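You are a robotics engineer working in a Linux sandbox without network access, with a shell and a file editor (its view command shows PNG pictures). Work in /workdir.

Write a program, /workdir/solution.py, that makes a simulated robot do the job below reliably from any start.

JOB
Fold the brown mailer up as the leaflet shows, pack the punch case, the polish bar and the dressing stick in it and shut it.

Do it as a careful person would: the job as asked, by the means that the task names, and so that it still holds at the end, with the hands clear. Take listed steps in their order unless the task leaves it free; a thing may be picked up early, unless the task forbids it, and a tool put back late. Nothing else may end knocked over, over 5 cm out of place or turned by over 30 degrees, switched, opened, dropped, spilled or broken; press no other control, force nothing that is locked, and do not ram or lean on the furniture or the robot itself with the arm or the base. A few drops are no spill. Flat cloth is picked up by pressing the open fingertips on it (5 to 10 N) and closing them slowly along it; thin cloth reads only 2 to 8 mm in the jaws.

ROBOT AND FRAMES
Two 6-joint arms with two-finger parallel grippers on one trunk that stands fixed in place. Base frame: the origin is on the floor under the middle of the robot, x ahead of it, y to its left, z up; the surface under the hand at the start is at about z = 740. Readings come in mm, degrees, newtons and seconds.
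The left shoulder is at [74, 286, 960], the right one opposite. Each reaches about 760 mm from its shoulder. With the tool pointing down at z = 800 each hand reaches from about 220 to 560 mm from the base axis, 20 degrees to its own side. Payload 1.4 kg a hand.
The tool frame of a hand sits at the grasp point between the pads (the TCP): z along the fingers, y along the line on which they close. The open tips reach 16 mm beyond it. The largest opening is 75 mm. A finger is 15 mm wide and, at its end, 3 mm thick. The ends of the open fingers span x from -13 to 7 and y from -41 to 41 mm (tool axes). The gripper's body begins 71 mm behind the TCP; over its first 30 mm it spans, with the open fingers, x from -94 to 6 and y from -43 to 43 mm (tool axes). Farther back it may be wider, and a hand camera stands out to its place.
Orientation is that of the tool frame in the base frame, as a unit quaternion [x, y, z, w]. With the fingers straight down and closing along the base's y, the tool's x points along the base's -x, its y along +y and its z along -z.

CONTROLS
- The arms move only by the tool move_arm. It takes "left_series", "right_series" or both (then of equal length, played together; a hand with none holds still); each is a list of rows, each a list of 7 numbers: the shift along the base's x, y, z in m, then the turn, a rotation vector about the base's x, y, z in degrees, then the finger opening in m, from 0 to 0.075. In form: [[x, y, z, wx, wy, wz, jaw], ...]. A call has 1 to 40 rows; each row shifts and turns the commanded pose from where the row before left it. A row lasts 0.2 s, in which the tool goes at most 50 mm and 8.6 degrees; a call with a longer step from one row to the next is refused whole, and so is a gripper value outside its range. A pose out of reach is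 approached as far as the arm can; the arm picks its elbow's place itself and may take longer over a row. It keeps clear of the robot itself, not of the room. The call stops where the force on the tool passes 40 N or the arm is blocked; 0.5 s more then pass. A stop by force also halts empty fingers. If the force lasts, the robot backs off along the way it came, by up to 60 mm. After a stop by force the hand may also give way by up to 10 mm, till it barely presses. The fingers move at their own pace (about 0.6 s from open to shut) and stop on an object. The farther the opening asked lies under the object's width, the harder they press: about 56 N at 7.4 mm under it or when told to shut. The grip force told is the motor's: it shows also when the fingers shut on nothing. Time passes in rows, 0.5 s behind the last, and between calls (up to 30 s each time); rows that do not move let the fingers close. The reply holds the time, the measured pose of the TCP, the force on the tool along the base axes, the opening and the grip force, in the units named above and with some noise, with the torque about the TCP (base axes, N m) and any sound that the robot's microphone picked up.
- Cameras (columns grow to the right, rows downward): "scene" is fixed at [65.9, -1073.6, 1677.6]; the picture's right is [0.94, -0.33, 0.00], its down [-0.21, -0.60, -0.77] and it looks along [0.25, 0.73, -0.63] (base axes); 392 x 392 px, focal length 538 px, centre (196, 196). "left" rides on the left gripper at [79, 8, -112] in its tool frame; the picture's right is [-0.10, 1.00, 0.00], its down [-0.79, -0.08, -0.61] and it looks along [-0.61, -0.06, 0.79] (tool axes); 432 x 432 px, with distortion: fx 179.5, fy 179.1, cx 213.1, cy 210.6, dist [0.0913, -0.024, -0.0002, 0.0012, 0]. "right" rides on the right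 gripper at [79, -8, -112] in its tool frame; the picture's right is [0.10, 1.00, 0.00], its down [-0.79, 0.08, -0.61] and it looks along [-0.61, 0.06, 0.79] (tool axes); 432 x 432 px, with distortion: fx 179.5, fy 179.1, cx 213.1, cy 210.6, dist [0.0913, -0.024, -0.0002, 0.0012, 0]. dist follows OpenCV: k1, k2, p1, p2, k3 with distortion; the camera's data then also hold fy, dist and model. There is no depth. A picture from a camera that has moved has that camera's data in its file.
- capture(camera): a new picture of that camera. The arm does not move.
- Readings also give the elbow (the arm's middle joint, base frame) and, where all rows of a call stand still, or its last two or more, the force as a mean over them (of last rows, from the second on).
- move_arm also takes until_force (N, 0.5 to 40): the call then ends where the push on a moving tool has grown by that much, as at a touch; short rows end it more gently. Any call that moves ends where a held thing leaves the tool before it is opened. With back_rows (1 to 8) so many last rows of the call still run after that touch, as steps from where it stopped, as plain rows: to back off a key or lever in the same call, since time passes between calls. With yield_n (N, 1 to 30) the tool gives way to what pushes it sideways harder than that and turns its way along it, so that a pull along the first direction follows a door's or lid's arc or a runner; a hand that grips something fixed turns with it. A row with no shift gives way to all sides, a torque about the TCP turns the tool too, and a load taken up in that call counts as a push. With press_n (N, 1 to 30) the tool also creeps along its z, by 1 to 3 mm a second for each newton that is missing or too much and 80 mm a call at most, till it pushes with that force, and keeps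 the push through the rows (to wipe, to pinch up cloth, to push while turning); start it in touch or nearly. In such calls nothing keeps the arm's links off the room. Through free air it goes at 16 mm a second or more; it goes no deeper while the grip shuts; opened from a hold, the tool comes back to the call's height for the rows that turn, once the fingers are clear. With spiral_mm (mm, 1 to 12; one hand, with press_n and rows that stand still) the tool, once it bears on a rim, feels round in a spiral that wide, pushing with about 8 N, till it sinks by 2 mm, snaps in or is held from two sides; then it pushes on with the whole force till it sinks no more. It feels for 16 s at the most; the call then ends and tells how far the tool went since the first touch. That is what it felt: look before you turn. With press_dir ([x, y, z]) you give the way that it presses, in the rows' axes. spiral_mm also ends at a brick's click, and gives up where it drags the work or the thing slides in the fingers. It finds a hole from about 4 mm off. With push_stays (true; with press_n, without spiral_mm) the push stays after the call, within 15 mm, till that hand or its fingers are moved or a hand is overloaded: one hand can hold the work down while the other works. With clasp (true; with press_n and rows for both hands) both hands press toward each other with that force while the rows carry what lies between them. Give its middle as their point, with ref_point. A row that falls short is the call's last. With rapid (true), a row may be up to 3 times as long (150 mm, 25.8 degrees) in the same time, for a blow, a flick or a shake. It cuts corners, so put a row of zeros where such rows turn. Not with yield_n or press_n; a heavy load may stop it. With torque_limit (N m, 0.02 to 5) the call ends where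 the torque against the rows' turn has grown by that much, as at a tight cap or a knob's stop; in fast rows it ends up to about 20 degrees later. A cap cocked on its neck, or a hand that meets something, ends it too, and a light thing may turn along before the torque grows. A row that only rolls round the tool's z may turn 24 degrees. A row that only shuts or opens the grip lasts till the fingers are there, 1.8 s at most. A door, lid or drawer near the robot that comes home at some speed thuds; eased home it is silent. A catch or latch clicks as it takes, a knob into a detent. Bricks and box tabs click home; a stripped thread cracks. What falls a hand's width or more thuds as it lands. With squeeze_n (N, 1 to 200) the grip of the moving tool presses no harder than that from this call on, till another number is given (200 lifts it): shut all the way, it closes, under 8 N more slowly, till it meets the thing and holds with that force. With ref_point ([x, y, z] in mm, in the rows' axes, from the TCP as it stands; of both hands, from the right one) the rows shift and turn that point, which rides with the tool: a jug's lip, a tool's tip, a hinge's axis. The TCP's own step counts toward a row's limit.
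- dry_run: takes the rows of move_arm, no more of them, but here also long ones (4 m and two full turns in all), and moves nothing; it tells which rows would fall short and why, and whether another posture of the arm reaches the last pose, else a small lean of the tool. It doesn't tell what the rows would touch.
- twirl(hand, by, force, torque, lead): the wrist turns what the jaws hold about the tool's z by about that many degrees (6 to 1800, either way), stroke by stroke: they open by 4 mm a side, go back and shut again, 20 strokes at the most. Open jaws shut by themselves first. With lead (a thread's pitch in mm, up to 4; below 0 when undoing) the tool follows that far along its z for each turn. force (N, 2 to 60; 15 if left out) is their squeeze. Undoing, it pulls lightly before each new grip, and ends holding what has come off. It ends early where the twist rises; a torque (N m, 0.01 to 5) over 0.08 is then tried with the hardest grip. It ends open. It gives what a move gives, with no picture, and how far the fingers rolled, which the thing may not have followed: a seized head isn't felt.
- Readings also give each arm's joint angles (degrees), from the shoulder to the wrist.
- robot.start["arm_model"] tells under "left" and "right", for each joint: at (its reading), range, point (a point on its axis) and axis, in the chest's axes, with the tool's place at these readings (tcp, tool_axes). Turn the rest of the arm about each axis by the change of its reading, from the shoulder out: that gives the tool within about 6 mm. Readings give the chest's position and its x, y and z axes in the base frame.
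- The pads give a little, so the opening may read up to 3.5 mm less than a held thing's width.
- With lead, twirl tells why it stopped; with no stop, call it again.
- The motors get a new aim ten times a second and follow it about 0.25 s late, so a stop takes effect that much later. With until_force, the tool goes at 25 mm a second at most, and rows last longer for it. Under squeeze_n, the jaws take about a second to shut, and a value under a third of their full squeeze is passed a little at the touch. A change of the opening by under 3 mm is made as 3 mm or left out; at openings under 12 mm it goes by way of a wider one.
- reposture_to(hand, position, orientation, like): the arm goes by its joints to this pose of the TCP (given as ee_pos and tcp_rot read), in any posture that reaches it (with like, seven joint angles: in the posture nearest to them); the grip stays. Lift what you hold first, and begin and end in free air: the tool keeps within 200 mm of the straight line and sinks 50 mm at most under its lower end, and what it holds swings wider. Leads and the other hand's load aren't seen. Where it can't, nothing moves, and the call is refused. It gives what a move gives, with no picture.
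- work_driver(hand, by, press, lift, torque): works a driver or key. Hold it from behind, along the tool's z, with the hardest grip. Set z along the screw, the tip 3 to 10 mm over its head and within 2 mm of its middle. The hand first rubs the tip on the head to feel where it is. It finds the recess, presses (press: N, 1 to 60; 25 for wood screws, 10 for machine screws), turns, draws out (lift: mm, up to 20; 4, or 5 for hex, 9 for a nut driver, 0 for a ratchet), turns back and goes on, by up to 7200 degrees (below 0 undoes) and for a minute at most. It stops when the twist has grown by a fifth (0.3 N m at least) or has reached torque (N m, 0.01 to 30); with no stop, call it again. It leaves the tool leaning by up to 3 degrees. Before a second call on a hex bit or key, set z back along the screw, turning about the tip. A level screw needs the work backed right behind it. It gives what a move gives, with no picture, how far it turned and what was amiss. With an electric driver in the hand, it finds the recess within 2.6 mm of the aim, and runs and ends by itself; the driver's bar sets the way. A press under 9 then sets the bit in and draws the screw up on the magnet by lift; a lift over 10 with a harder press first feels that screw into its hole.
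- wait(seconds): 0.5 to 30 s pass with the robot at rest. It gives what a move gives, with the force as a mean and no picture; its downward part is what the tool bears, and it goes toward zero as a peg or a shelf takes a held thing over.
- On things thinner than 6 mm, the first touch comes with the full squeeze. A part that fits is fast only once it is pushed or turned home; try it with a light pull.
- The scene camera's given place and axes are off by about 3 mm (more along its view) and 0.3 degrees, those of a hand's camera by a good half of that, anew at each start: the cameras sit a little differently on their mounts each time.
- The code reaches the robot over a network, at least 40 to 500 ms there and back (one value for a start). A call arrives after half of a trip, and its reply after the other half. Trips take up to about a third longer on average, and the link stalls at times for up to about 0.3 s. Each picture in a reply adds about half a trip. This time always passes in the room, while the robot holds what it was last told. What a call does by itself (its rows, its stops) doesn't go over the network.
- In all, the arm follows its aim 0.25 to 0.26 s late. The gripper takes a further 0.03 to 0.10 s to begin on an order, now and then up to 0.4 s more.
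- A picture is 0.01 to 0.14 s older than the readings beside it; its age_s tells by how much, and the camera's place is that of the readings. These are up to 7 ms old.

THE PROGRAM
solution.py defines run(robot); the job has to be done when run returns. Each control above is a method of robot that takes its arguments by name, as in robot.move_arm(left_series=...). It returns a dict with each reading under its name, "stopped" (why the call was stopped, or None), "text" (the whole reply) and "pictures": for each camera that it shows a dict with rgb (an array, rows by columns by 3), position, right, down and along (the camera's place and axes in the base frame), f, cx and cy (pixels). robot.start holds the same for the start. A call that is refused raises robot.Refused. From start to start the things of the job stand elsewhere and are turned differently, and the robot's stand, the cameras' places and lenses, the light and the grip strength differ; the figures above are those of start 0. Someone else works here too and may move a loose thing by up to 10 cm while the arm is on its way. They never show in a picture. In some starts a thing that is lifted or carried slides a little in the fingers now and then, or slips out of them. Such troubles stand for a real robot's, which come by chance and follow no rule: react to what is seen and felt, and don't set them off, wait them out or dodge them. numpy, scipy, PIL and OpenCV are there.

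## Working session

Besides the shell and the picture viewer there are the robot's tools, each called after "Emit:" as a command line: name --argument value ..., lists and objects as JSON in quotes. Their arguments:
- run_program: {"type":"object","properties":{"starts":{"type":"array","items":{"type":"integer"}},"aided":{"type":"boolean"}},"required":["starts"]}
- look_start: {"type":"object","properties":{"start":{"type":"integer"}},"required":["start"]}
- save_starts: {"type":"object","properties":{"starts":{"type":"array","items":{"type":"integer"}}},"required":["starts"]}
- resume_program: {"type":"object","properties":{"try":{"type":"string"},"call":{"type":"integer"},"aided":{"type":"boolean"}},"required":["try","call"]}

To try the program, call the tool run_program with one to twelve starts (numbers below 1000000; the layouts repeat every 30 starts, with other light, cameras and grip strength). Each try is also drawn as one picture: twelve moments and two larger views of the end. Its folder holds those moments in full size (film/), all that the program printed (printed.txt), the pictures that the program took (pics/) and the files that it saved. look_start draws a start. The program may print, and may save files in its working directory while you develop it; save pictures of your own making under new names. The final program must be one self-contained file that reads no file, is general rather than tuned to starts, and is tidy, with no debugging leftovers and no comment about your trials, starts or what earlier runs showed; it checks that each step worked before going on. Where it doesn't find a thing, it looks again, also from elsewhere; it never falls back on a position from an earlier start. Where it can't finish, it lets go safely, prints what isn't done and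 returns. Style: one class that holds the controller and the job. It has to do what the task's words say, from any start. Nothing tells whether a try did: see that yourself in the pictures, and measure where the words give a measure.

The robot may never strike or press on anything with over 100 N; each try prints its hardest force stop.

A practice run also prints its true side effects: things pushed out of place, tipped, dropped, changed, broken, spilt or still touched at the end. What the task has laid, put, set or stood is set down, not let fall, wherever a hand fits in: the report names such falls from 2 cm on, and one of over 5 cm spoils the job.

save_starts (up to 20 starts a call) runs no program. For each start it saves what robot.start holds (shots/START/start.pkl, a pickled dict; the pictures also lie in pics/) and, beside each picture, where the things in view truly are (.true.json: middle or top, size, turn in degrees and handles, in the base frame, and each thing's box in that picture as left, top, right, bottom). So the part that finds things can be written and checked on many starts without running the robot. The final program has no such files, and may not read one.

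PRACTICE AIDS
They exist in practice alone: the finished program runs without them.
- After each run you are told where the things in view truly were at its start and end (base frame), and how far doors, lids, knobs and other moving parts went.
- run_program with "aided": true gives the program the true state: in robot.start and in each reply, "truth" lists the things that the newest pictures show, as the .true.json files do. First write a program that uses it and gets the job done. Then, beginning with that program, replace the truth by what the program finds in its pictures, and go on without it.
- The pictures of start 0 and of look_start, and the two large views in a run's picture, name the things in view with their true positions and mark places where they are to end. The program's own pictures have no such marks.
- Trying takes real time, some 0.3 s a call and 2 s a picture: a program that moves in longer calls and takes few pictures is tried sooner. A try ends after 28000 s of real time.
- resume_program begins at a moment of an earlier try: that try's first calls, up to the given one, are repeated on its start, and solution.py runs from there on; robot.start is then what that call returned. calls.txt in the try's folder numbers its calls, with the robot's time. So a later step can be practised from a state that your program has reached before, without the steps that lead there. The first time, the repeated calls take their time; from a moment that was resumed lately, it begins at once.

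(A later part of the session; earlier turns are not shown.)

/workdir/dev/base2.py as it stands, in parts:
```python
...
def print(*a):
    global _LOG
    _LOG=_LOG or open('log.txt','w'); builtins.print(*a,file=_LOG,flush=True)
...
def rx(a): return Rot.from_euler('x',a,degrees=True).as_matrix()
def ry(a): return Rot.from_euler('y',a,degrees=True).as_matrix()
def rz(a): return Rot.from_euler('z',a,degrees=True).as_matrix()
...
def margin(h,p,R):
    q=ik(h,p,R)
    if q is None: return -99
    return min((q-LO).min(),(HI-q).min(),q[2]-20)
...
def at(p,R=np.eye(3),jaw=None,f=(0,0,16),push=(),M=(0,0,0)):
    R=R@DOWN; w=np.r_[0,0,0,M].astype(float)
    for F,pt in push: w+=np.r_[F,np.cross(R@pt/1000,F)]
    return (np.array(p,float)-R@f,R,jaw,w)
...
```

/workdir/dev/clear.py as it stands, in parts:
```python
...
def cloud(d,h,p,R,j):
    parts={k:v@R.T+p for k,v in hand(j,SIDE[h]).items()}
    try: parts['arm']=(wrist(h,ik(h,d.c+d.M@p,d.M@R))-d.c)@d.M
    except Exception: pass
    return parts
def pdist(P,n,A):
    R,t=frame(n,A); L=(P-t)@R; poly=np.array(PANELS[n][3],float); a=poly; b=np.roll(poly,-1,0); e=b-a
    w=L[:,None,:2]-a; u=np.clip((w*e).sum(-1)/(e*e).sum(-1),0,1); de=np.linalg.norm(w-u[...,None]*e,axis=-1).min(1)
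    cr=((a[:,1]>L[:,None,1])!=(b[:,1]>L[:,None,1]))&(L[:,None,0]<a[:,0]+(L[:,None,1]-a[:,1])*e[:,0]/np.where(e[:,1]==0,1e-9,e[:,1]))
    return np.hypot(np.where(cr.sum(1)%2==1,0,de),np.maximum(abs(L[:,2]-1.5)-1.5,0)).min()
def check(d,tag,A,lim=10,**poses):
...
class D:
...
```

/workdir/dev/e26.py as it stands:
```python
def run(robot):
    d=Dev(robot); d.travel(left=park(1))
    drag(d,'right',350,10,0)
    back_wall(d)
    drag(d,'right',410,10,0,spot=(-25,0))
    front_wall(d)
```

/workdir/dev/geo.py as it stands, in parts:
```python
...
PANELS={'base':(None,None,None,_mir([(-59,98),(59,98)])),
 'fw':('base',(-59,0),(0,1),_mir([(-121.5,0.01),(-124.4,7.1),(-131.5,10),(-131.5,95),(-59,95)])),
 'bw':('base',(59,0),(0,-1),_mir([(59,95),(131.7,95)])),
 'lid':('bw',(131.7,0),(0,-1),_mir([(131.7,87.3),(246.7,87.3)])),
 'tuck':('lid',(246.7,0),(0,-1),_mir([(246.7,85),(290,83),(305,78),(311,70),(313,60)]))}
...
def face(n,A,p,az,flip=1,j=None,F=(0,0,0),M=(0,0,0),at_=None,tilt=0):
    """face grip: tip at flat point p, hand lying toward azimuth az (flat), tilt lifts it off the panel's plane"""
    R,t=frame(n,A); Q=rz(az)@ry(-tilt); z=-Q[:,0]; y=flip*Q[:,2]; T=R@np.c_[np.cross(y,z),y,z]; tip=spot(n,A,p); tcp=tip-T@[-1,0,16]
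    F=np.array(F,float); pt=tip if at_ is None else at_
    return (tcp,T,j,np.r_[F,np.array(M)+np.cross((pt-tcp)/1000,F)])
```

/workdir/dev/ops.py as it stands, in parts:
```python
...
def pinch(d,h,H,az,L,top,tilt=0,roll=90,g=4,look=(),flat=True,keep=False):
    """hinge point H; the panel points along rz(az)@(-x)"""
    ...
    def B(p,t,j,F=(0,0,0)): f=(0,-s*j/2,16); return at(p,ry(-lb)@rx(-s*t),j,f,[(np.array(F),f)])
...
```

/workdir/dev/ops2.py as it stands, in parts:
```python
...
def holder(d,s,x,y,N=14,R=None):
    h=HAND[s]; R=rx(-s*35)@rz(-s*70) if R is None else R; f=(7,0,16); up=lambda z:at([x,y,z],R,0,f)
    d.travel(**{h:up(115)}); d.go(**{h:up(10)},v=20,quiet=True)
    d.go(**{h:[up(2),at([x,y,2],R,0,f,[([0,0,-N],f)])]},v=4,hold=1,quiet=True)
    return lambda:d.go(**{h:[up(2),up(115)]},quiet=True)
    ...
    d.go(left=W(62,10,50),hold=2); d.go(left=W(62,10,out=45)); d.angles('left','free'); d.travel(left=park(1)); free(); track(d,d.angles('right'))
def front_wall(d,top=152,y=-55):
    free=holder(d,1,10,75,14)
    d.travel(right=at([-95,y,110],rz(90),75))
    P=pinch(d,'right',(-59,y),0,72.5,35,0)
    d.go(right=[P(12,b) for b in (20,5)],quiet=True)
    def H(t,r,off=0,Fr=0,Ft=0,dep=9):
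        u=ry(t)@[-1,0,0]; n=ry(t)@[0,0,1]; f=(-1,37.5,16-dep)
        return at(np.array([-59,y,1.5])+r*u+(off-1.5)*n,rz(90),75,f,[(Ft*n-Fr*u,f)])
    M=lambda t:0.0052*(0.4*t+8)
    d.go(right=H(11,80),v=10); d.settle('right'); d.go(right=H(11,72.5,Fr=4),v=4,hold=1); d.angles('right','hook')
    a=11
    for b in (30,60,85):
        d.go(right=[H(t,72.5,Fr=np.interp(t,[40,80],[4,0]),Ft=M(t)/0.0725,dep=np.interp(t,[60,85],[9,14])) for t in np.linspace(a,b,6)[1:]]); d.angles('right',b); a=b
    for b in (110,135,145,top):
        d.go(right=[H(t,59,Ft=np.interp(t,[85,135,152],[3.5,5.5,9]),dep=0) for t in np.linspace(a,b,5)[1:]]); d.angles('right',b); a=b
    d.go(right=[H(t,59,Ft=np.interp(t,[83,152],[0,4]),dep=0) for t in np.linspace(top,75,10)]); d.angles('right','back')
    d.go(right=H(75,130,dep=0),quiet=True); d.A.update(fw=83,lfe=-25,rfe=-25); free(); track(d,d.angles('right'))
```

```bash
cd /workdir && cat dev/clear.py dev/mock.py; cat mk.sh lg.sh; cat dev/e25.py dev/e12.py
```

```text
# offline: hand point cloud against the mailer, table and the other hand
import numpy as np,cv2
from scipy.spatial import cKDTree
def box(x,y,z,d=6):
    g=[np.linspace(a,b,max(2,int(abs(b-a)/d)+1)) for a,b in (x,y,z)]; P=np.stack(np.meshgrid(*g,indexing='ij'),-1); m=np.ones(P.shape[:3],bool); m[1:-1,1:-1,1:-1]=0; return P[m]
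def hand(j,s):
    parts={}
    f=[]
    for z in np.arange(16,-61,-3.):
        x0=np.interp(z,[-60,-55,-42,16],[-72,-70,-55,-9]); t=np.interp(z,[-60,0,16],[21,5,3])
        for x in np.linspace(x0,6.5,int((6.5-x0)/4)+2):
            for sg in (1,-1): f+=[(x,sg*j/2,z),(x,sg*(j/2+t),z)]
    parts['finger']=np.array(f); w=max(43,j/2+22)
    parts['rack']=np.r_[box((-94,-70),(-w,w),(-71,-60)),box((-94,6),(-43,43),(-88,-71))]
    a=np.radians(np.arange(0,360,15)); parts['cyl']=np.array([(-44+28*np.cos(b),28*np.sin(b),z) for b in a for z in np.arange(-200,-88,8.)])
    parts['cam']=np.r_[box((66,92),(8*s-13,8*s+13),(-133,-107)),box((-16,70),(8*s-5,8*s+5),(-125,-115))]
    return parts
def wrist(h,q):
    pts,ax,tcp,R=chain(h,q); out=[]
    a=np.radians(np.arange(0,360,30))
    def tube(p0,p1,r):
        d=(p1-p0)/np.linalg.norm(p1-p0); u=np.cross(d,[0.3,0.5,0.8]); u/=np.linalg.norm(u); v=np.cross(d,u)
        return [p0+(p1-p0)*t+r*(np.cos(b)*u+np.sin(b)*v) for t in np.linspace(0,1,int(np.linalg.norm(p1-p0)/10)+2) for b in a]
    W=pts[4]; out+=tube(W+(pts[3]-W)*0.4,W+(pts[3]-W)*1.4,32); out+=tube(pts[3],pts[2],30)
    return np.array(out)
def cloud(d,h,p,R,j):
    parts={k:v@R.T+p for k,v in hand(j,SIDE[h]).items()}
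    try: parts['arm']=(wrist(h,ik(h,d.c+d.M@p,d.M@R))-d.c)@d.M
    except Exception: pass
    return parts
def pdist(P,n,A):
    R,t=frame(n,A); L=(P-t)@R; poly=np.array(PANELS[n][3],float); a=poly; b=np.roll(poly,-1,0); e=b-a
    w=L[:,None,:2]-a; u=np.clip((w*e).sum(-1)/(e*e).sum(-1),0,1); de=np.linalg.norm(w-u[...,None]*e,axis=-1).min(1)
    cr=((a[:,1]>L[:,None,1])!=(b[:,1]>L[:,None,1]))&(L[:,None,0]<a[:,0]+(L[:,None,1]-a[:,1])*e[:,0]/np.where(e[:,1]==0,1e-9,e[:,1]))
    return np.hypot(np.where(cr.sum(1)%2==1,0,de),np.maximum(abs(L[:,2]-1.5)-1.5,0)).min()
def check(d,tag,A,lim=10,**poses):
    C={}; out=[]
    for h,po in poses.items():
        j=po[2] if po[2] is not None else 3; C[h]=cloud(d,h,po[0],po[1],j); q=ik(h,d.c+d.M@po[0],d.M@po[1])
        s=f"{h[0]} m{margin(h,d.c+d.M@po[0],d.M@po[1]):.0f} q{None if q is None else np.round(q).astype(int)}"
        for k,P in C[h].items():
            if P[:,2].min()<lim+(10 if k!='finger' else -5): s+=f' {k}/table {P[:,2].min():.0f}'
            for n in PANELS:
                v=pdist(P,n,A)
                if v<lim: s+=f' {k}/{n} {v:.0f}'
            B=P@d.M.T+d.c; B=B[(abs(B[:,1])<330)&(B[:,2]<900)]
            if len(B) and B[:,0].min()<195: s+=f' {k}/robot x={B[:,0].min():.0f}'
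        out.append(s)
    if len(C)==2:
        v=cKDTree(np.vstack(list(C['left'].values()))).query(np.vstack(list(C['right'].values())))[0].min(); out.append(f'hands {v:.0f}')
    builtins.print(tag,' | '.join(out))
class D:
    def __init__(s,x,y,yaw=0): s.c=np.array([x,y,740.]); s.M=rz(yaw)
import pickle,sys,builtins,numpy as np,traceback
from scipy.spatial.transform import Rotation as Rot
g={}; exec(open('/workdir/solution.py').read().replace("open('log.txt','w')","open('/tmp/mocklog.txt','w')"),g); exec(open('/workdir/dev/clear.py').read(),g)
src=open('/workdir/solution.py').read().split('\n')
def where(): return [f.lineno for f in traceback.extract_stack() if f.filename=='<string>'][:-1]
class Mock:
    def __init__(s):
        s.start=pickle.load(open('/workdir/shots/27/start.pkl','rb')); s.r=dict(s.start); s.r['stopped']=None; s.r['text']=''; s.n=0; s.r['truth']=[]; s.at={}
    def plan(s,d,st):
        worst={}; N=len(next(iter(st.values())))
        for i in sorted({*range(0,N,2),N-1}):
            for h in st: s.at[h]=st[h][i]
            C={h:g['cloud'](d,h,*s.at[h][:3]) for h in s.at}
            def note(k,v): worst[k]=min(worst.get(k,99),round(v))
            for h in st:
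                for k,P in C[h].items():
                    if k=='finger' and not d.free: continue
                    note(f'{h[0]} {k}/table',P[:,2].min())
                    for n in g['PANELS']: note(f'{h[0]} {k}/{n}',g['pdist'](P,n,d.A))
                    B=P@d.M.T+d.c; B=B[(abs(B[:,1])<260)&(B[:,2]<900)]
                    if len(B): note(f'{h[0]} {k}/robot',B[:,0].min()-180)
            if len(C)==2: note('hands',g['cKDTree'](np.vstack(list(C['left'].values()))).query(np.vstack(list(C['right'].values())))[0].min()-12)
        bad={k:v for k,v in worst.items() if v<7}
        if bad: print('line',where(),bad)
    def move_arm(s,**k):
        s.n+=1
        for h in ('left','right'):
            p=np.array(s.r[h+'_ee_pos']); R=Rot.from_quat(s.r[h+'_tcp_rot']); worst=(99,)
            for row in k.get(h+'_series',[]):
                if np.linalg.norm(row[:3])>0.05 or np.linalg.norm(row[3:6])>8.6: print('row too long',s.n,h,np.round(row,3))
                p=p+np.array(row[:3])*1000; R=Rot.from_rotvec(row[3:6],degrees=True)*R; m=g['margin'](h,p,R.as_matrix())
                if m<worst[0]: worst=(round(m,1),p,g['ik'](h,p,R.as_matrix()))
                s.r[h+'_gripper_width']=row[6]*1000
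            if worst[0]<6: print('call',s.n,'line',where(),h,*worst)
            s.r[h+'_ee_pos']=list(p); s.r[h+'_tcp_rot']=list(R.as_quat())
        return dict(s.r)
    def capture(s,camera): return dict(s.r)
    def wait(s,seconds): return dict(s.r)
g['MOCK']=True; g['Dev'].settle=lambda *a,**k:None
g['run'](Mock())
#!/bin/bash
cd /workdir; cat "$@" > solution.py; python3 -c "import ast;ast.parse(open('solution.py').read())"
#!/bin/bash
cd /workdir; f=$(ls -d runs/*/ | tail -1); cat ${f}log.txt | tail -${1:-60}; grep -A12 Traceback ${f}printed.txt | tail -6
def run(robot):
    d=Dev(robot); track(d,d.angles('right')); h='right'
    G=lambda x,z,l,j=None,N=0:at([x,-95,z],ry(-l),j,(0,0,16),[([0,0,-N],(6,0,-71))])
    d.go(right=G(0,110,10,30),quiet=True); d.go(right=G(25,85,35),quiet=True); d.settle(h); d.go(right=G(25,25,35),n=8); d.angles(h)
    d.go(right=G(25,12,35),n=3,hold=1); d.angles(h)
    d.go(right=G(25,12,35,0),hold=5,squeeze_n=6); d.angles(h,'sq')
    for z,N in ((8,4),(7,10),(6,16),(5,22)):
        d.go(right=G(25,z,35,None,N),hold=2); d.angles(h,N)
    d.go(right=G(25,5,35,0,22),hold=4,squeeze_n=25); d.angles(h,'sq25')
    d.go(right=G(25,5,35,14,22),hold=4); d.angles(h,'open14')
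    d.go(right=G(25,10,35),hold=1)
    d.go(right=G(25,10,35,40),hold=3); d.angles('right','open'); d.go(right=G(-20,110,30)); d.angles('right')
def run(robot):
    d=Dev(robot); track(d,d.angles('scene'))
    W=lambda th:ry(th-90); O=np.array([-59,-95,1.5])
    def E(e,th=72,r=38,h=42,j=None,M=0,lean=0):
        A=W(th)@rz(e); return at(O+A@[0,-r,h],A@rx(lean)@rz(-90),j,(-1,0,16),M=(0,0,M*0.003*(0.4*max(e,0)+8)))
    d.go(right=E(15,h=130,j=50),quiet=True)
    hold(d,'left',20,55)
    d.go(right=E(15),v=20); d.settle('right'); d.go(right=E(15,j=0),hold=3,squeeze_n=200); d.angles('right')
    for a,b in ((15,45),(45,90),(90,125),(125,155)):
        d.go(right=[E(e,78,M=1) for e in np.linspace(a,b,8)[1:]]); d.angles('right',b)
    d.snap('scene')
    d.go(right=[E(e,75) for e in np.linspace(155,85,10)]); d.angles('right','back')
    d.go(right=E(85,75,j=40),hold=3); d.go(right=E(85,75,h=130)); d.angles('right','free'); d.angles()
```

View /workdir/start0/pics/000_scene.png

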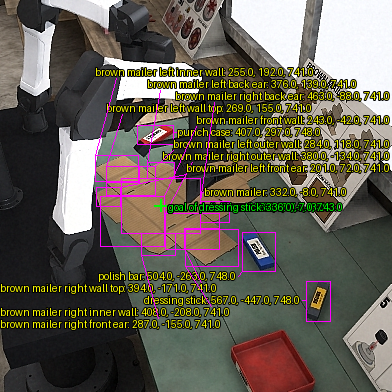

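```bash
cd /workdir && time python3 dev/mock.py; ls runs | tail -3; ls runs/041_start27 runs/041_start27/film; cat dev/e23.py
```

```text
call 22 line [270, 249] left 5.4 [469.4 194.2 878.6] [ -1.7  54.2  61.4  82.6  32.4 -72.2]
line [272, 253, 190, 184] {'hands': 6}
line [272, 253, 192, 184] {'hands': 6}
call 35 line [272, 253, 192, 184] right 2.7 [327.4 -39.6 783.6] [ 39.3  66.5  55.   85.3  66.6 -56.8]
line [272, 262] {'hands': -9}
line [272, 262] {'hands': -10}
line [272, 264] {'hands': -10}
line [272, 264] {'hands': -10}
line [272, 264] {'hands': -11}
line [272, 264] {'hands': -11}
line [272, 265] {'hands': -11}
line [272, 266] {'hands': -2}
line [272, 266, 234] {'hands': -8}
039_start27
040_start27
041_start27
runs/041_start27:
calls.txt
film
film.png
log.txt
pics
printed.txt
solution.py

runs/041_start27/film:
00_263s.png
01_278s.png
02_278s.png
03_293s.png
04_293s.png
05_295s.png
06_295s.png
07_311s.png
08_311s.png
09_329s.png
10_329s.png
11_337s.png
def run(robot):
    d=Dev(robot); track(d,d.angles('right'))
    G=lambda a,r,j=None,N=0:at(np.array([-59,45,1.5])+ry(a-90)@[0,0,r],ry(a-90)@rx(-30)@rz(-90),j,(-1,0,16),[([0,0,-N],(-1,0,16))])
    d.show('left')
    d.go(left=[G(86,45,0,N=0),G(86,45,0,N=8)],n=3,hold=2); track(d,d.angles('right'))
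    side_wall(d,'right',crease=False)
    h='right'; p,R=d.want[h]
    d.go(right=(p,R,40,np.zeros(6)),hold=3); d.angles('right','open'); d.go(right=(p+[0,0,100],R)); d.angles('right')
real	0m11.922s
user	0m11.959s
sys	0m0.079s
```

```bash
cd /workdir && python3 - <<'E'
s=open('dev/ops2.py').read()
s=s.replace("def front_wall(d,top=152,y=-55):\n    free=holder(d,1,10,75,14)","def front_wall(d,top=152,y=-45,tl=22):\n    free=holder(d,1,22,55,15)")
s=s.replace("P=pinch(d,'right',(-59,y),0,72.5,35,0)","P=pinch(d,'right',(-59,y),0,72.5,32,8)")
s=s.replace("f=(-1,37.5,16-dep)\n        return at(np.array([-59,y,1.5])+r*u+(off-1.5)*n,rz(90),75,f,[(Ft*n-Fr*u,f)])","f=(2,37.5,16-dep)\n        return at(np.array([-59,y,1.5])+r*u+(off-1.5)*n,rx(np.interp(t,[11,40],[10,tl]))@rz(90),75,f,[(Ft*n-Fr*u,f)])")
open('dev/ops2.py','w').write(s)
E
./mk.sh dev/base2.py dev/geo.py dev/ops.py dev/ops2.py dev/e26.py; python3 dev/mock.py
```

```text
call 22 line [270, 249] left 5.4 [469.4 194.2 878.6] [ -1.7  54.2  61.4  82.6  32.4 -72.2]
line [272, 253, 190, 184] {'hands': 3}
line [272, 253, 192, 184] {'hands': 1}
line [272, 254] {'hands': 0}
line [272, 262] {'hands': 5}
line [272, 264] {'hands': 5}
line [272, 264] {'hands': -3}
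line [272, 264] {'hands': -8}
line [272, 264] {'hands': -10}
line [272, 265] {'hands': -10}
line [272, 266, 234] {'hands': -3}
```

```bash
cd /workdir && cat > /tmp/t1.py <<'E'
exec(open('/workdir/dev/base2.py').read()); exec(open('/workdir/dev/geo.py').read()); exec(open('/workdir/dev/clear.py').read())
import builtins
d=D(410,10)
def hd(a,b):
    A=cloud(d,'left',*a[:3]);B=cloud(d,'right',*b[:3])
    return min((round(cKDTree(A[i]).query(B[j])[0].min()),i,j) for i in A for j in B)
for y,tl in ((-45,22),(-55,30),(-65,30)):
  def H(t,r,dep=0): return at(np.array([-59,y,1.5])+r*ry(t)@[-1,0,0],rx(tl)@rz(90),75,(2,37.5,16-dep))
  for hy,le,yw in ((55,35,-70),(65,35,-70),(65,45,-70),(65,35,-110),(65,35,-90),(65,45,-90)):
    L=at([22,hy,2],rx(-le)@rz(yw),0,(7,0,16))
    builtins.print(y,tl,hy,le,yw,round(margin('left',d.c+L[0],L[1])),[hd(L,H(t,59)) for t in (30,100,152)],[round(margin('right',d.c+H(t,59)[0],H(t,59)[1])) for t in (30,100,152)])
E
python3 /tmp/t1.py
```

```text
-45 22 55 35 -70 56 [(28, 'rack', 'rack'), (19, 'rack', 'rack'), (1, 'rack', 'rack')] [62, 52, 51]
-45 22 65 35 -70 56 [(31, 'rack', 'rack'), (25, 'rack', 'rack'), (9, 'rack', 'rack')] [62, 52, 51]
-45 22 65 45 -70 46 [(39, 'rack', 'rack'), (42, 'rack', 'rack'), (26, 'rack', 'rack')] [62, 52, 51]
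-45 22 65 35 -110 37 [(23, 'rack', 'rack'), (25, 'rack', 'rack'), (9, 'rack', 'rack')] [62, 52, 51]
-45 22 65 35 -90 56 [(18, 'rack', 'rack'), (34, 'rack', 'rack'), (17, 'rack', 'rack')] [62, 52, 51]
-45 22 65 45 -90 46 [(33, 'rack', 'rack'), (50, 'rack', 'rack'), (33, 'rack', 'rack')] [62, 52, 51]
-55 30 55 35 -70 56 [(39, 'rack', 'rack'), (42, 'rack', 'rack'), (25, 'rack', 'rack')] [54, 60, 59]
-55 30 65 35 -70 56 [(45, 'rack', 'rack'), (50, 'rack', 'rack'), (33, 'rack', 'rack')] [54, 60, 59]
-55 30 65 45 -70 46 [(60, 'rack', 'rack'), (65, 'rack', 'rack'), (52, 'rack', 'rack')] [54, 60, 59]
-55 30 65 35 -110 37 [(46, 'rack', 'rack'), (50, 'rack', 'rack'), (33, 'rack', 'rack')] [54, 60, 59]
-55 30 65 35 -90 56 [(42, 'rack', 'rack'), (59, 'rack', 'rack'), (41, 'rack', 'rack')] [54, 60, 59]
-55 30 65 45 -90 46 [(60, 'rack', 'rack'), (74, 'rack', 'rack'), (59, 'rack', 'rack')] [54, 60, 59]
-65 30 55 35 -70 56 [(45, 'rack', 'rack'), (50, 'rack', 'rack'), (33, 'rack', 'rack')] [53, 60, 58]
-65 30 65 35 -70 56 [(52, 'rack', 'rack'), (58, 'rack', 'rack'), (42, 'rack', 'rack')] [53, 60, 58]
-65 30 65 45 -70 46 [(69, 'rack', 'rack'), (73, 'rack', 'rack'), (62, 'rack', 'rack')] [53, 60, 58]
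-65 30 65 35 -110 37 [(54, 'rack', 'rack'), (58, 'rack', 'rack'), (42, 'rack', 'rack')] [53, 60, 58]
-65 30 65 35 -90 56 [(51, 'rack', 'rack'), (67, 'rack', 'rack'), (50, 'rack', 'rack')] [53, 60, 58]
-65 30 65 45 -90 46 [(69, 'rack', 'rack'), (82, 'rack', 'rack'), (69, 'rack', 'rack')] [53, 60, 58]
```

```bash
cd /workdir && python3 - <<'E'
s=open('dev/ops2.py').read()
s=s.replace("def front_wall(d,top=152,y=-45,tl=22):\n    free=holder(d,1,22,55,15)","def front_wall(d,top=152,y=-45,tl=30):\n    free=holder(d,1,25,58,15,rx(-45)@rz(-90))")
open('dev/ops2.py','w').write(s)
E
./mk.sh dev/base2.py dev/geo.py dev/ops.py dev/ops2.py dev/e26.py; python3 dev/mock.py
```

```text
call 22 line [270, 249] left 5.4 [469.4 194.2 878.6] [ -1.7  54.2  61.4  82.6  32.4 -72.2]
line [272, 253, 190, 184] {'hands': -1}
line [272, 253, 192, 184] {'hands': -3}
line [272, 254] {'hands': -4}
```

Emit:
run_program --starts '[27]' --aided true

```text
start 27: the program ran to its end; ended at 174 s after 108 calls; force stops 0; side effects: none; picture: runs/042_start27/film.png
truly, at the start (base frame, mm): brown mailer middle [372.0, 45.0, 741.0], turned -89.0 degrees; punch case middle [620.0, 321.0, 748.0], turned 93.0 degrees; brown mailer inside top [376.0, 45.0, 743.0], turned -89.0 degrees; polish bar middle [560.0, -230.0, 748.0], turned 149.0 degrees; dressing stick middle [361.0, -315.0, 748.0], turned -6.0 degrees; brown mailer right inner wall middle [376.0, -169.0, 741.0], turned to 0.0 degrees (shut 90.0, open 0.0); brown mailer right wall top middle [375.0, -130.0, 741.0], turned to 0.0 degrees (shut 90.0, open 0.0); brown mailer right outer wall middle [375.0, -90.0, 741.0], turned to -0.0 degrees (shut 90.0, open 0.0); brown mailer left front ear middle [276.0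, 165.0, 741.0], turned to -0.0 degrees (shut 90.0, open 0.0); brown mailer left outer wall middle [370.0, 180.0, 741.0], turned to -0.0 degrees (shut 90.0, open 0.0); brown mailer right back ear middle [469.0, -75.0, 741.0], turned to 0.0 degrees (shut 90.0, open 0.0); brown mailer front wall middle [277.0, 43.0, 741.0], turned to -0.0 degrees (shut 90.0, open 0.0); brown mailer right front ear middle [280.0, -78.0, 741.0], turned to -0.0 degrees (shut 90.0, open 0.0); brown mailer left wall top middle [370.0, 220.0, 741.0], turned to 0.0 degrees (shut 90.0, open 0.0); brown mailer left inner wall middle [369.0, 259.0, 741.0], turned to 0.0 degrees (shut 90.0, open 0.0); brown mailer left back ear middle [465.0, 168.0, 741.0], turned to 0.0 degrees (shut 90.0, open 0.0)
truly, at the end (base frame, mm): brown mailer middle [408.0, 12.0, 742.0], turned -88.0 degrees; punch case middle [620.0, 321.0, 748.0], turned 93.0 degrees; brown mailer inside top [412.0, 12.0, 743.0], turned -88.0 degrees; polish bar middle [560.0, -230.0, 748.0], turned 149.0 degrees; dressing stick middle [361.0, -315.0, 748.0], turned -6.0 degrees; brown mailer left back ear middle [491.0, 137.0, 762.0], turned to 0.1 degrees (shut 90.0, open 0.0); brown mailer back wall middle [497.0, 16.0, 763.0], turned to 35.9 degrees (shut 90.0, open 0.0); brown mailer left outer wall middle [403.0, 147.0, 742.0], turned to 0.0 degrees (shut 90.0, open 0.0); brown mailer left lid wing middle [559.0, 133.0, 828.0], turned to 1.2 degrees (shut 90.0, open 0.0); brown mailer lid middle [564.0, 18.0, 827.0], turned to 12.5 degrees (shut 90.0, open 0.0); brown mailer front wall middle [313.0, 8.0, 742.0], turned to 0.9 degrees (shut 90.0, open 0.0); brown mailer right front ear middle [319.0, -113.0, 742.0], turned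 to 1.0 degrees (shut 90.0, open 0.0); brown mailer left wall top middle [401.0, 187.0, 742.0], turned to -0.0 degrees (shut 90.0, open 0.0); brown mailer right outer wall middle [413.0, -123.0, 741.0], turned to -0.0 degrees (shut 90.0, open 0.0); brown mailer left front ear middle [309.0, 130.0, 742.0], turned to 0.2 degrees (shut 90.0, open 0.0); brown mailer right wall top middle [415.0, -163.0, 742.0], turned to 0.3 degrees (shut 90.0, open 0.0)
truly, parts that move: brown mailer right inner wall turns from 90 (shut) to 0 (open) degrees: 0 at the start, 0 to 0.1 on the way, 0.1 at the end; brown mailer right wall top turns from 90 (shut) to 0 (open) degrees: 0 at the start, 0 to 0.6 on the way, 0.3 at the end; brown mailer right outer wall turns from 90 (shut) to 0 (open) degrees: -0 at the start, -0.3 to 1.7 on the way, -0 at the end; brown mailer left front ear turns from 90 (shut) to 0 (open) degrees: -0 at the start, -0 to 0.3 on the way, 0.2 at the end; brown mailer left outer wall turns from 90 (shut) to 0 (open) degrees: -0 at the start, -0.1 to 0.4 on the way, 0 at the end; brown mailer right back ear turns from 90 (shut) to 0 (open) degrees: 0 at the start, 0 to 3.9 on the way, 0.9 at the end; brown mailer front wall turns from 90 (shut) to 0 (open) degrees: -0 at the start, -0 to 2.9 on the way, 0.9 at the end; brown mailer right front ear turns from 90 (shut) to 0 (open) degrees: -0 at the start, -0 to 1.4 on the way, 1 at the end
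```

```bash
cd /workdir && ./lg.sh 100
```

```text
t8.9 r tip[-24.7 -39.3   0.5] err[-1.9 -4.4 -1.5] [-0.8  1.1 -0.5] F[6.0, 6.5, 8.0] jaw 75.1 
   >> drag ([357.0, 22.0, 741.0], -88.0, 0) {}
t15.7 r tip[ -9.4 -16.5   0.2] err[-1.8 -4.6 -1.8] [-0.5  0.5 -1.2] F[4.1, 6.0, 6.5] jaw 75.1 
   >> drag ([352.0, 15.0, 741.0], -88.0, 0) {}
t22.3 r tip[-5.  -9.   0.3] err[-2.6 -3.8 -1.7] [-0.7  0.8 -0.8] F[3.0, 5.6, 5.2] jaw 75.1 
   >> drag ([351.0, 11.0, 741.0], -88.0, 0) {}
t35.7 r tip[  97.2 -117.5    6.6] err[1.7 0.4 0.6] [ 0.4 -0.1  0.1] F[8.0, 4.6, -2.4] jaw 75.1 settled 3
t44.2 r tip[  97.6 -116.3   -3.5] err[ 2.   1.7 -1.5] [-0.3 -0.6  0.1] F[1.1, 1.5, 17.0] jaw 66.3 
t48.3 r tip[  97.1 -115.3    3.6] err[ 1.8  2.6 -1. ] [ 0.5 -0.5  0.2] F[4.9, 2.3, 12.1] jaw 65.6 
t51.5 r tip[  78.1 -115.4   28.8] err[ 0.9  2.3 -3.1] [0.7 1.  0.6] F[3.2, 0.0, 10.2] jaw 65.3 
   >> 59 ([354.0, 10.0, 741.0], -87.0, 0) {'bw': 59.5, 'rbe': 0.9}
t57.7 l tip[121.6 122.3 119. ] err[-0.3 -1.3  0.4] [-0.1  0.2  0.1] F[0.2, 0.3, 1.2] jaw 59.8 
t59.8 l tip[120.4 120.6 118.2] err[-1.5 -3.  -0.5] [-0.4  0.5  0.3] F[1.6, 0.8, 0.5] jaw 2.0 
   >> grip ([354.0, 10.0, 742.0], -87.0, 0) {'bw': 59.4, 'llw': 17.2, 'l': -4.9, 'rbe': 1.2}
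   >> away ([345.0, 4.0, 748.0], -85.0, 3) {'bw': 45.3, 'llw': 14.7, 'l': 5.9, 'rbe': 1.1, 'rfe': 1.2, 'rwt': 0.6}
   >> held ([345.0, 4.0, 746.0], -85.0, 3) {'bw': 46.8, 'fw': 2.9, 'llw': 14.7, 'l': 4.4, 'rbe': 1.1, 'rfe': 1.2, 'row': 1.7, 'rwt': 0.6}
t75.7 l tip[ 57.1 126.5 130.9] err[-3.1  0.8 -2.5] [ 1.2  0.8 -0. ] F[5.0, -0.1, 6.1] jaw 2.0 
   >> 90 ([341.0, 5.0, 741.0], -83.0, 0) {'bw': 83.6, 'fw': 1.2, 'llw': 1.2, 'l': 3.5, 'rbe': 1.1, 'rfe': 1.2, 'row': 0.6, 'rwt': 0.6}
t78.1 l tip[ 27.3 128.2 128.8] err[8.5 2.5 2. ] [0.8 1.2 3.7] F[8.1, -0.5, 8.0] jaw 2.0 
   !! ['the right forearm leant on something, up to 8 N']
   >> 110 ([342.0, 7.0, 741.0], -81.0, 0) {'bw': 91.7, 'fw': 1.2, 'llw': -1.1, 'l': 13.9, 'rbe': 1.1, 'rfe': 1.2, 'rwt': 0.6}
t80.5 l tip[ 18.6 137.3 123.1] err[24.  11.1  7.6] [1.  0.2 7.6] F[9.3, 0.3, 7.4] jaw 2.7 
   !! ['the right forearm leant on something, up to 12 N']
   >> 122 ([347.0, 13.0, 742.0], -76.0, 0) {'bw': 83.6, 'fw': 1.1, 'llw': -1.5, 'l': 34.0, 'rbe': 1.1, 'rfe': 1.2, 'rwt': 0.6}
t85.9 l tip[126.5 128.8 118.1] err[ 8.   3.9 -1.9] [-0.1 -2.4  0.5] F[-5.1, 0.1, -1.1] jaw 2.0 
   !! ['the right forearm leant on something, up to 11 N']
   >> back ([355.0, 8.0, 744.0], -82.0, 1) {'bw': 52.3, 'fw': 1.1, 'llw': 7.2, 'l': 9.8, 'rbe': 1.1, 'rfe': 1.4, 'row': 1.6, 'rwt': 0.6, 'tf': -1.3}
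t88.2 l tip[122.1 126.9 118.8] err[ 3.7  2.  -1.2] [ 0.1 -0.8  0.6] F[-2.2, 0.3, 0.6] jaw 50.0 
t89.5 l tip[117.1 170.6 131.3] err[ 1.   1.4 -0.6] [-0.1 -0.4  0.1] F[5.3, 0.8, -0.8] jaw 50.0 
   >> free ([354.0, 7.0, 741.0], -81.0, 0) {'bw': 40.2, 'fw': 1.0, 'llw': 1.3, 'l': 12.8, 'rbe': 1.0, 'rfe': 1.3, 'rwt': 0.6}
   >>  ([350.0, 5.0, 741.0], -81.0, 0) {'bw': 39.5, 'fw': 1.0, 'l': 12.8, 'rbe': 1.0, 'rfe': 1.3, 'rwt': 0.6}
t103.9 r tip[45.  -1.2 -0.4] err[ 9.2 -0.7 -2.4] [ 0.4 -1.6 -0.8] F[-4.7, -2.1, 7.6] jaw 74.8 
   >> drag ([402.0, 16.0, 741.0], -88.0, 0) {'bw': 35.3, 'fw': 0.9, 'l': 12.5, 'rbe': 0.9, 'rfe': 1.0}
t110.6 r tip[-14.5 -11.    0. ] err[ 2.6 -5.3 -2. ] [-0.9 -0.4 -0.7] F[-8.4, -4.8, 8.5] jaw 75.1 
   >> drag ([408.0, 12.0, 741.0], -88.0, 0) {'bw': 35.4, 'fw': 0.9, 'l': 12.5, 'rbe': 0.9, 'rfe': 1.0}
t117.3 r tip[-23.   -3.3   0.3] err[-0.  -1.8 -1.7] [-0.9 -0.3 -0.3] F[2.2, 4.7, 6.6] jaw 74.8 
   >> drag ([408.0, 12.0, 741.0], -88.0, 0) {'bw': 35.4, 'fw': 0.9, 'l': 12.5, 'rbe': 0.9, 'rfe': 1.0}
   !! ['left hand out of reach, approached as far as the arm can: row 14 (row 14: the arm would meet the other arm; short by 4.0 mm and 1.0 degrees)']
   !! ['left hand out of reach, approached as far as the arm can: row 1 (row 1: the arm would meet the other arm; short by 21.0 mm and 3.0 degrees)']
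   !! ['left hand out of reach, approached as far as the arm can: row 1 (row 1: the arm would meet the other arm; short by 8.0 mm and 1.0 degrees)']
   !! ['right hand out of reach, approached as far as the arm can: row 1 (row 1: the arm would meet the other arm; short by 7.0 mm and 4.0 degrees)']
   !! ['right hand out of reach, approached as far as the arm can: row 1 (row 1: the arm would meet the other arm; short by 11.0 mm and 7.0 degrees)']
   !! ['right hand out of reach, approached as far as the arm can: row 1 (row 1: the arm would meet the other arm; short by 9.0 mm and 7.0 degrees)']
t129.1 r tip[-20.1   0.2  32.9] err[0. 0. 0.] [0. 0. 0.] F[-0.5, 0.5, 0.0] jaw 74.8 settled 0
   !! ['right hand out of reach, approached as far as the arm can: row 1 (row 1: the arm would meet the other arm; short by 3.0 mm and 3.0 degrees)']
t133.0 r tip[-19.9   0.6  35.3] err[0.2 0.3 2.5] [ 0.2 -0.2 -0. ] F[2.1, 2.6, -0.5] jaw 51.3 
t134.1 r tip[-19.9   0.5  35.3] err[0. 0. 0.] [0. 0. 0.] F[1.5, 2.7, -1.0] jaw 51.3 
   !! ['right hand out of reach, approached as far as the arm can: row 1 (row 1: the arm would meet the other arm; short by 11.0 mm and 5.0 degrees)']
t135.2 r tip[-19.9   0.5  35.3] err[0. 0. 0.] [0. 0. 0.] F[2.5, 1.9, -0.5] jaw 51.3 
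   !! ['right hand out of reach, approached as far as the arm can: row 1 (row 1: the arm would meet the other arm; short by 11.0 mm and 6.0 degrees)']
   >> 32 ([408.0, 12.0, 741.0], -88.0, 0) {'bw': 35.4, 'fw': 0.9, 'llw': 1.2, 'rbe': 0.9, 'rfe': 1.0}
   >> free ([408.0, 12.0, 741.0], -88.0, 0) {'bw': 35.4, 'fw': 0.9, 'llw': 1.2, 'rfe': 1.0}
t142.7 r tip[-98.7 -42.9   7.4] err[ 1.7 -1.5  0.6] [ 0.2  0.2 -0.1] F[5.3, 4.0, -2.6] jaw 75.1 
t147.8 r tip[-101.2  -39.9    7.3] err[-0.9  1.5  0.5] [ 0.1 -0.   0.1] F[-3.0, -4.4, 1.7] jaw 75.1 settled 3
t149.4 r tip[-66.3 -29.5  12.1] err[25.2 11.5  6.6] [ 1.9 -5.6  0.2] F[-1.0, 0.0, 0.8] jaw 75.1 
   >> hook ([408.0, 12.0, 741.0], -88.0, 0) {'bw': 35.4, 'fw': 0.9, 'llw': 1.2, 'rfe': 1.0}
t151.8 r tip[-54.  -31.8  37.7] err[29.2  7.5  8.5] [ 1.4 -7.  -0.5] F[4.0, 4.2, -1.3] jaw 75.1 
   >> 30 ([408.0, 12.0, 741.0], -88.0, 0) {'bw': 35.4, 'fw': 0.9, 'llw': 1.2, 'rbe': 0.9, 'rfe': 1.0}
t154.1 r tip[-35.3 -33.3  63.9] err[22.4  5.3  7. ] [ 0.8 -5.3 -0.4] F[-3.0, -1.4, 0.3] jaw 75.1 
   >> 60 ([408.0, 12.0, 741.0], -88.0, 0) {'bw': 35.4, 'fw': 0.9, 'llw': 1.2, 'rbe': 0.9, 'rfe': 1.0}
t156.5 r tip[ -5.3 -29.6  70.1] err[22.8  6.4  7.5] [ 1.1 -4.8  0.1] F[-3.1, -1.6, 0.7] jaw 75.1 
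   >> 85 ([408.0, 12.0, 741.0], -88.0, 0) {'bw': 35.4, 'fw': 0.9, 'llw': 1.2, 'rbe': 0.9, 'rfe': 1.0}
t158.7 r tip[ 30.  -39.5  67.2] err[31.   3.6  8.6] [ 0.9 -7.1 -0.1] F[-6.9, -2.5, 1.0] jaw 75.1 
   >> 110 ([408.0, 12.0, 741.0], -88.0, 0) {'bw': 35.4, 'fw': 0.9, 'llw': 1.2, 'l': 12.5, 'rbe': 0.9}
t160.9 r tip[ 47.3 -45.6  45.1] err[26.6 -2.2 -0.2] [-0.7 -6.2 -0.2] F[-2.8, -0.1, 0.4] jaw 75.1 
   >> 135 ([408.0, 12.0, 741.0], -88.0, 0) {'bw': 35.4, 'fw': 0.9, 'llw': 1.2, 'l': 12.5, 'rbe': 0.9}
t163.2 r tip[ 53.1 -50.   29.7] err[25.6 -6.3 -7.7] [-1.7 -6.4 -0.1] F[-2.3, -1.1, 0.6] jaw 75.1 
   >> 145 ([408.0, 12.0, 741.0], -88.0, 0) {'bw': 35.4, 'fw': 0.9, 'llw': 1.2, 'l': 12.5, 'rbe': 0.9}
t165.3 r tip[ 56.8 -51.7  19.9] err[ 25.5  -7.9 -11.4] [-2.4 -6.1  0.2] F[-5.4, -2.4, 1.4] jaw 75.1 
   >> 152 ([409.0, 12.0, 751.0], -88.0, 9) {'bw': 35.3, 'l': 12.5, 'rbe': 0.9}
t168.8 r tip[-39.3 -42.8  59. ] err[-1.1  0.5 -0.1] [-0.2 -0.3 -0.2] F[3.4, 0.9, -1.0] jaw 75.1 
   >> back ([408.0, 12.0, 742.0], -88.0, 0) {'bw': 35.9, 'fw': 0.9, 'llw': 1.2, 'rbe': 0.9, 'rfe': 1.0}
   >>  ([408.0, 12.0, 742.0], -88.0, 0) {'bw': 35.9, 'fw': 0.9, 'llw': 1.2, 'l': 12.5, 'rfe': 1.0}
```

View /workdir/runs/042_start27/film.png

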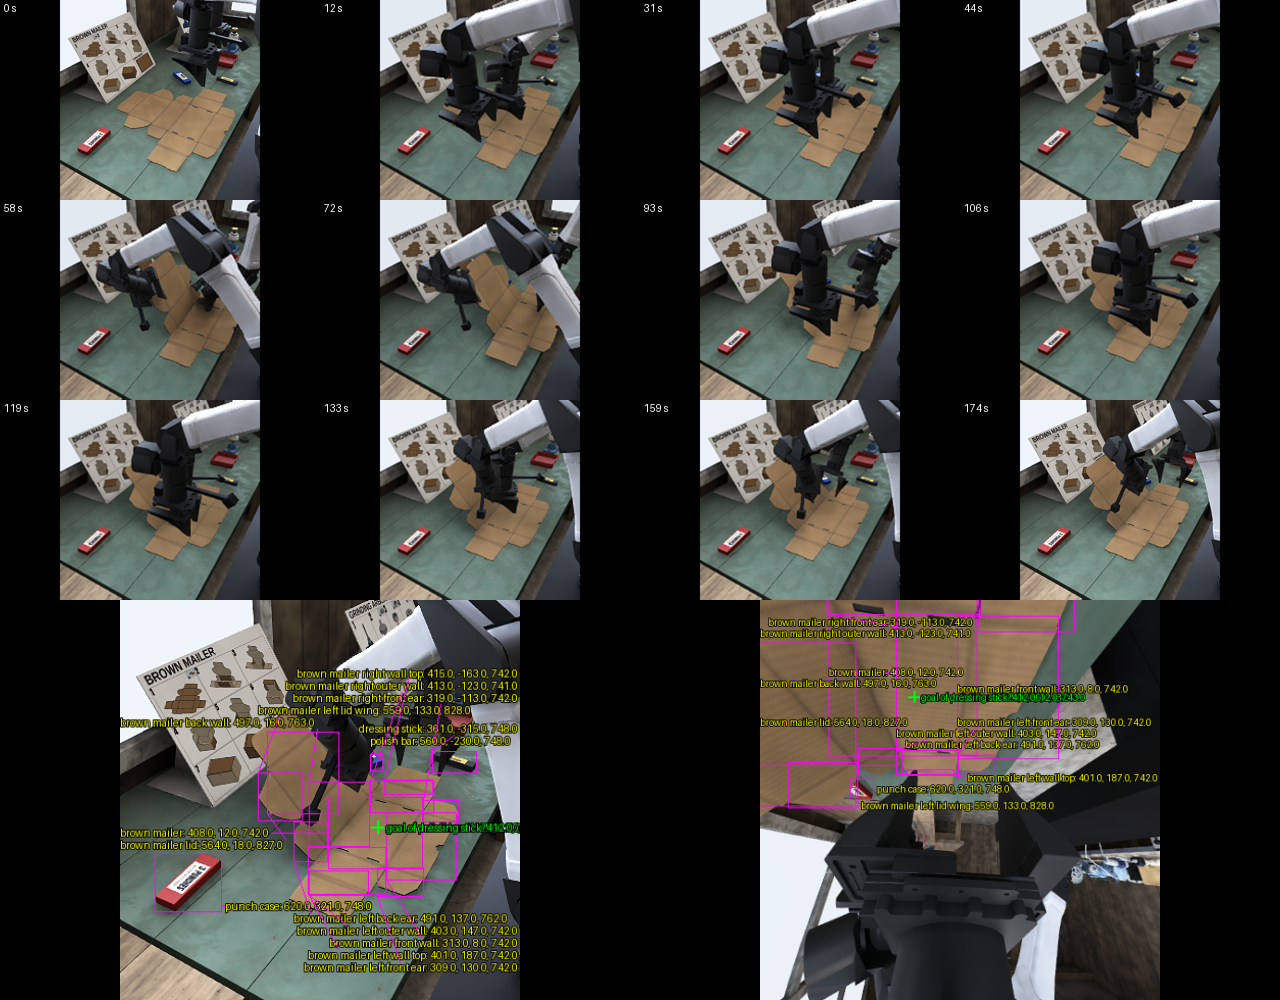

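```bash
cd /workdir
cat > /tmp/t2.py <<'E'
exec(open('/workdir/dev/base2.py').read()); exec(open('/workdir/dev/geo.py').read()); exec(open('/workdir/dev/clear.py').read())
d=D(350,10)
for az in (55,65):
  for th in (58,75,95,115,135):
    A={'bw':th}
    check(d,f'az{az} th{th}',A,left=face('lbe',A,(108,132),az,-1,3))
print
d=D(410,10)
for az in (55,62):
  for e in (-25,0,30,60,90,110,130,145):
    A={'bw':85,'fw':84,'lbe':e,'lfe':85,'rfe':85}
    check(d,f'az{az} e{e}',A,left=face('lbe',A,(108,130),az,-1,3))
E
python3 /tmp/t2.py
```

```text
az55 th58 l m11 q[  4  64  66  77  33 -83] finger/lbe 0 finger/lwing 0 rack/lwing 0
az55 th75 l m32 q[  5  45  95  48  34 -82] finger/lbe 0 finger/lwing 0 rack/lwing 0
az55 th95 l m34 q[  6  29 123  15  36 -80] finger/lbe 0 finger/lwing 0 rack/lwing 0
az55 th115 l m29 q[  7  23 146 -22  38 -80] finger/lbe 0 finger/lwing 0 rack/lwing 0
az55 th135 l m14 q[  9  37 161 -70  42 -81] finger/lbe 0 finger/lwing 0 rack/lwing 0
az65 th58 l m14 q[  1  64  71  74  24 -87] finger/lbe 0 finger/lwing 9 cam/table 5
az65 th75 l m23 q[  2  48  97  47  25 -86] finger/lbe 0 finger/lwing 9 cam/table 12
az65 th95 l m23 q[  2  34 122  15  25 -86] finger/lbe 0 finger/lwing 9 cam/table 18
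az65 th115 l m24 q[  2  29 143 -21  26 -85] finger/lbe 0 finger/lwing 9 cam/table 15
az65 th135 l m19 q[  3  41 156 -66  27 -86] finger/lbe 0 finger/lwing 9 cam/table 10
az55 e-25 l m-16 q[   6   81   26  104   39 -122] finger/lbe 0 finger/lwing 2 rack/lwing 2
az55 e0 l m33 q[  5  47  90  42  35 -82] finger/lbe 0 finger/lwing 0 rack/lwing 0
az55 e30 l m48 q[  9  29 126 -13  50 -34] finger/lbe 0 finger/lwing 7 rack/lwing 3
az55 e60 l m35 q[ 22  23 140 -32  82  -3] finger/lbe 0
az55 e90 l m42 q[ 36  25 133 -21 117  25] finger/lbe 0
az55 e110 l m44 q[ 42  31 117   3 134  50] finger/lbe 0
az55 e130 l m37 q[ 44  45  91  41 141  81] finger/lbe 0 rack/lid 4 cam/fw 0
az55 e145 l m14 q[ 44  60  63  72 141 104] finger/lbe 0 rack/lid 0 rack/tuck 3 cam/fw 0
az62 e-25 l m-99 qNone finger/lbe 0 finger/lwing 9 cam/table 17
az62 e0 l m26 q[  3  49  90  41  28 -84] finger/lbe 0 finger/lwing 3 rack/lwing 6
az62 e30 l m43 q[  7  30 131 -26  45 -31] finger/lbe 0
az62 e60 l m29 q[ 21  25 146 -48  82  -2] finger/lbe 0
az62 e90 l m37 q[ 38  26 138 -35 121  23] finger/lfe 7 finger/lbe 0
az62 e110 l m38 q[ 45  32 121  -7 140  48] finger/lbe 0
az62 e130 l m30 q[ 47  47  92  40 148  84] finger/lbe 0 cam/fw 1
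az62 e145 l m7 q[ 46  64  59  79 147 111] finger/lbe 0 rack/lid 0 cam/fw 0
```

```bash
cd /workdir && cat > /tmp/t2.py <<'E'
exec(open('/workdir/dev/base2.py').read()); exec(open('/workdir/dev/geo.py').read()); exec(open('/workdir/dev/clear.py').read())
def worst(d,h,A,po,skip):
    C=cloud(d,h,*po[:3]); o=[(min(P[:,2].min()-3 for k,P in C.items() if k!='finger'),'table')]
    for k,P in C.items():
        for n in PANELS:
            if (k,n) not in skip: o.append((pdist(P,n,A),k+'/'+n))
    return min(o)
for x,y,az in ((108,132,65),(108,138,62),(100,135,62),(100,138,58),(95,135,58),(95,138,55),(90,135,55),(104,135,66)):
    d=D(350,10); out=[]
    for th in (58,95,135):
        A={'bw':th}; po=face('lbe',A,(x,y),az,-1,3); w=worst(d,'left',A,po,{('finger','lbe')}); out.append(f'{th}:{w[0]:.0f} {w[1]} m{margin("left",d.c+po[0],po[1]):.0f}')
    d=D(400,10)
    for e in (0,20,90,120,135):
        A={'bw':85,'fw':84,'lbe':e,'lfe':-10,'rfe':-10}; po=face('lbe',A,(x,y),az,-1,3); w=worst(d,'left',A,po,{('finger','lbe')}); out.append(f'e{e}:{w[0]:.0f} {w[1]} m{margin("left",d.c+po[0],po[1]):.0f}')
    builtins.print(x,y,az,' | '.join(out))
E
python3 /tmp/t2.py
```

```text
108 132 65 58:2 table m14 | 95:9 finger/lwing m23 | 135:7 table m19 | e0:9 finger/lwing m23 | e20:11 finger/lwing m32 | e90:21 rack/fw m32 | e120:19 rack/fw m29 | e135:0 cam/fw m20
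108 138 62 58:8 table m11 | 95:10 finger/lwing m26 | 135:10 finger/lwing m17 | e0:10 finger/lwing m26 | e20:13 finger/lwing m34 | e90:24 rack/fw m33 | e120:23 rack/fw m32 | e135:0 cam/fw m21
100 135 62 58:1 table m14 | 95:7 rack/lwing m26 | 135:7 rack/lwing m19 | e0:7 rack/lwing m26 | e20:10 rack/lwing m34 | e90:18 rack/fw m34 | e120:15 rack/fw m32 | e135:0 cam/fw m22
100 138 58 58:3 rack/lwing m13 | 95:3 rack/lwing m30 | 135:3 rack/lwing m17 | e0:3 rack/lwing m30 | e20:5 rack/lwing m37 | e90:22 rack/fw m36 | e120:20 rack/fw m36 | e135:0 cam/fw m24
95 135 58 58:0 rack/lwing m15 | 95:0 rack/lwing m31 | 135:0 rack/lwing m18 | e0:0 rack/lwing m30 | e20:1 rack/lwing m38 | e90:19 rack/fw m36 | e120:16 rack/fw m36 | e135:0 cam/fw m24
95 138 55 58:0 rack/lwing m13 | 95:0 rack/lwing m34 | 135:0 rack/lwing m16 | e0:0 rack/lwing m33 | e20:0 rack/lwing m40 | e90:22 rack/fw m38 | e120:20 rack/fw m39 | e135:0 cam/fw m26
90 135 55 58:0 rack/lwing m15 | 95:0 rack/lwing m34 | 135:0 rack/lwing m17 | e0:0 rack/lwing m33 | e20:0 rack/lwing m40 | e90:20 rack/fw m38 | e120:16 rack/fw m39 | e135:0 cam/fw m26
104 135 66 58:-4 table m14 | 95:8 table m22 | 135:2 table m20 | e0:7 table m22 | e20:12 table m30 | e90:15 rack/fw m31 | e120:13 rack/fw m28 | e135:0 cam/fw m18
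```

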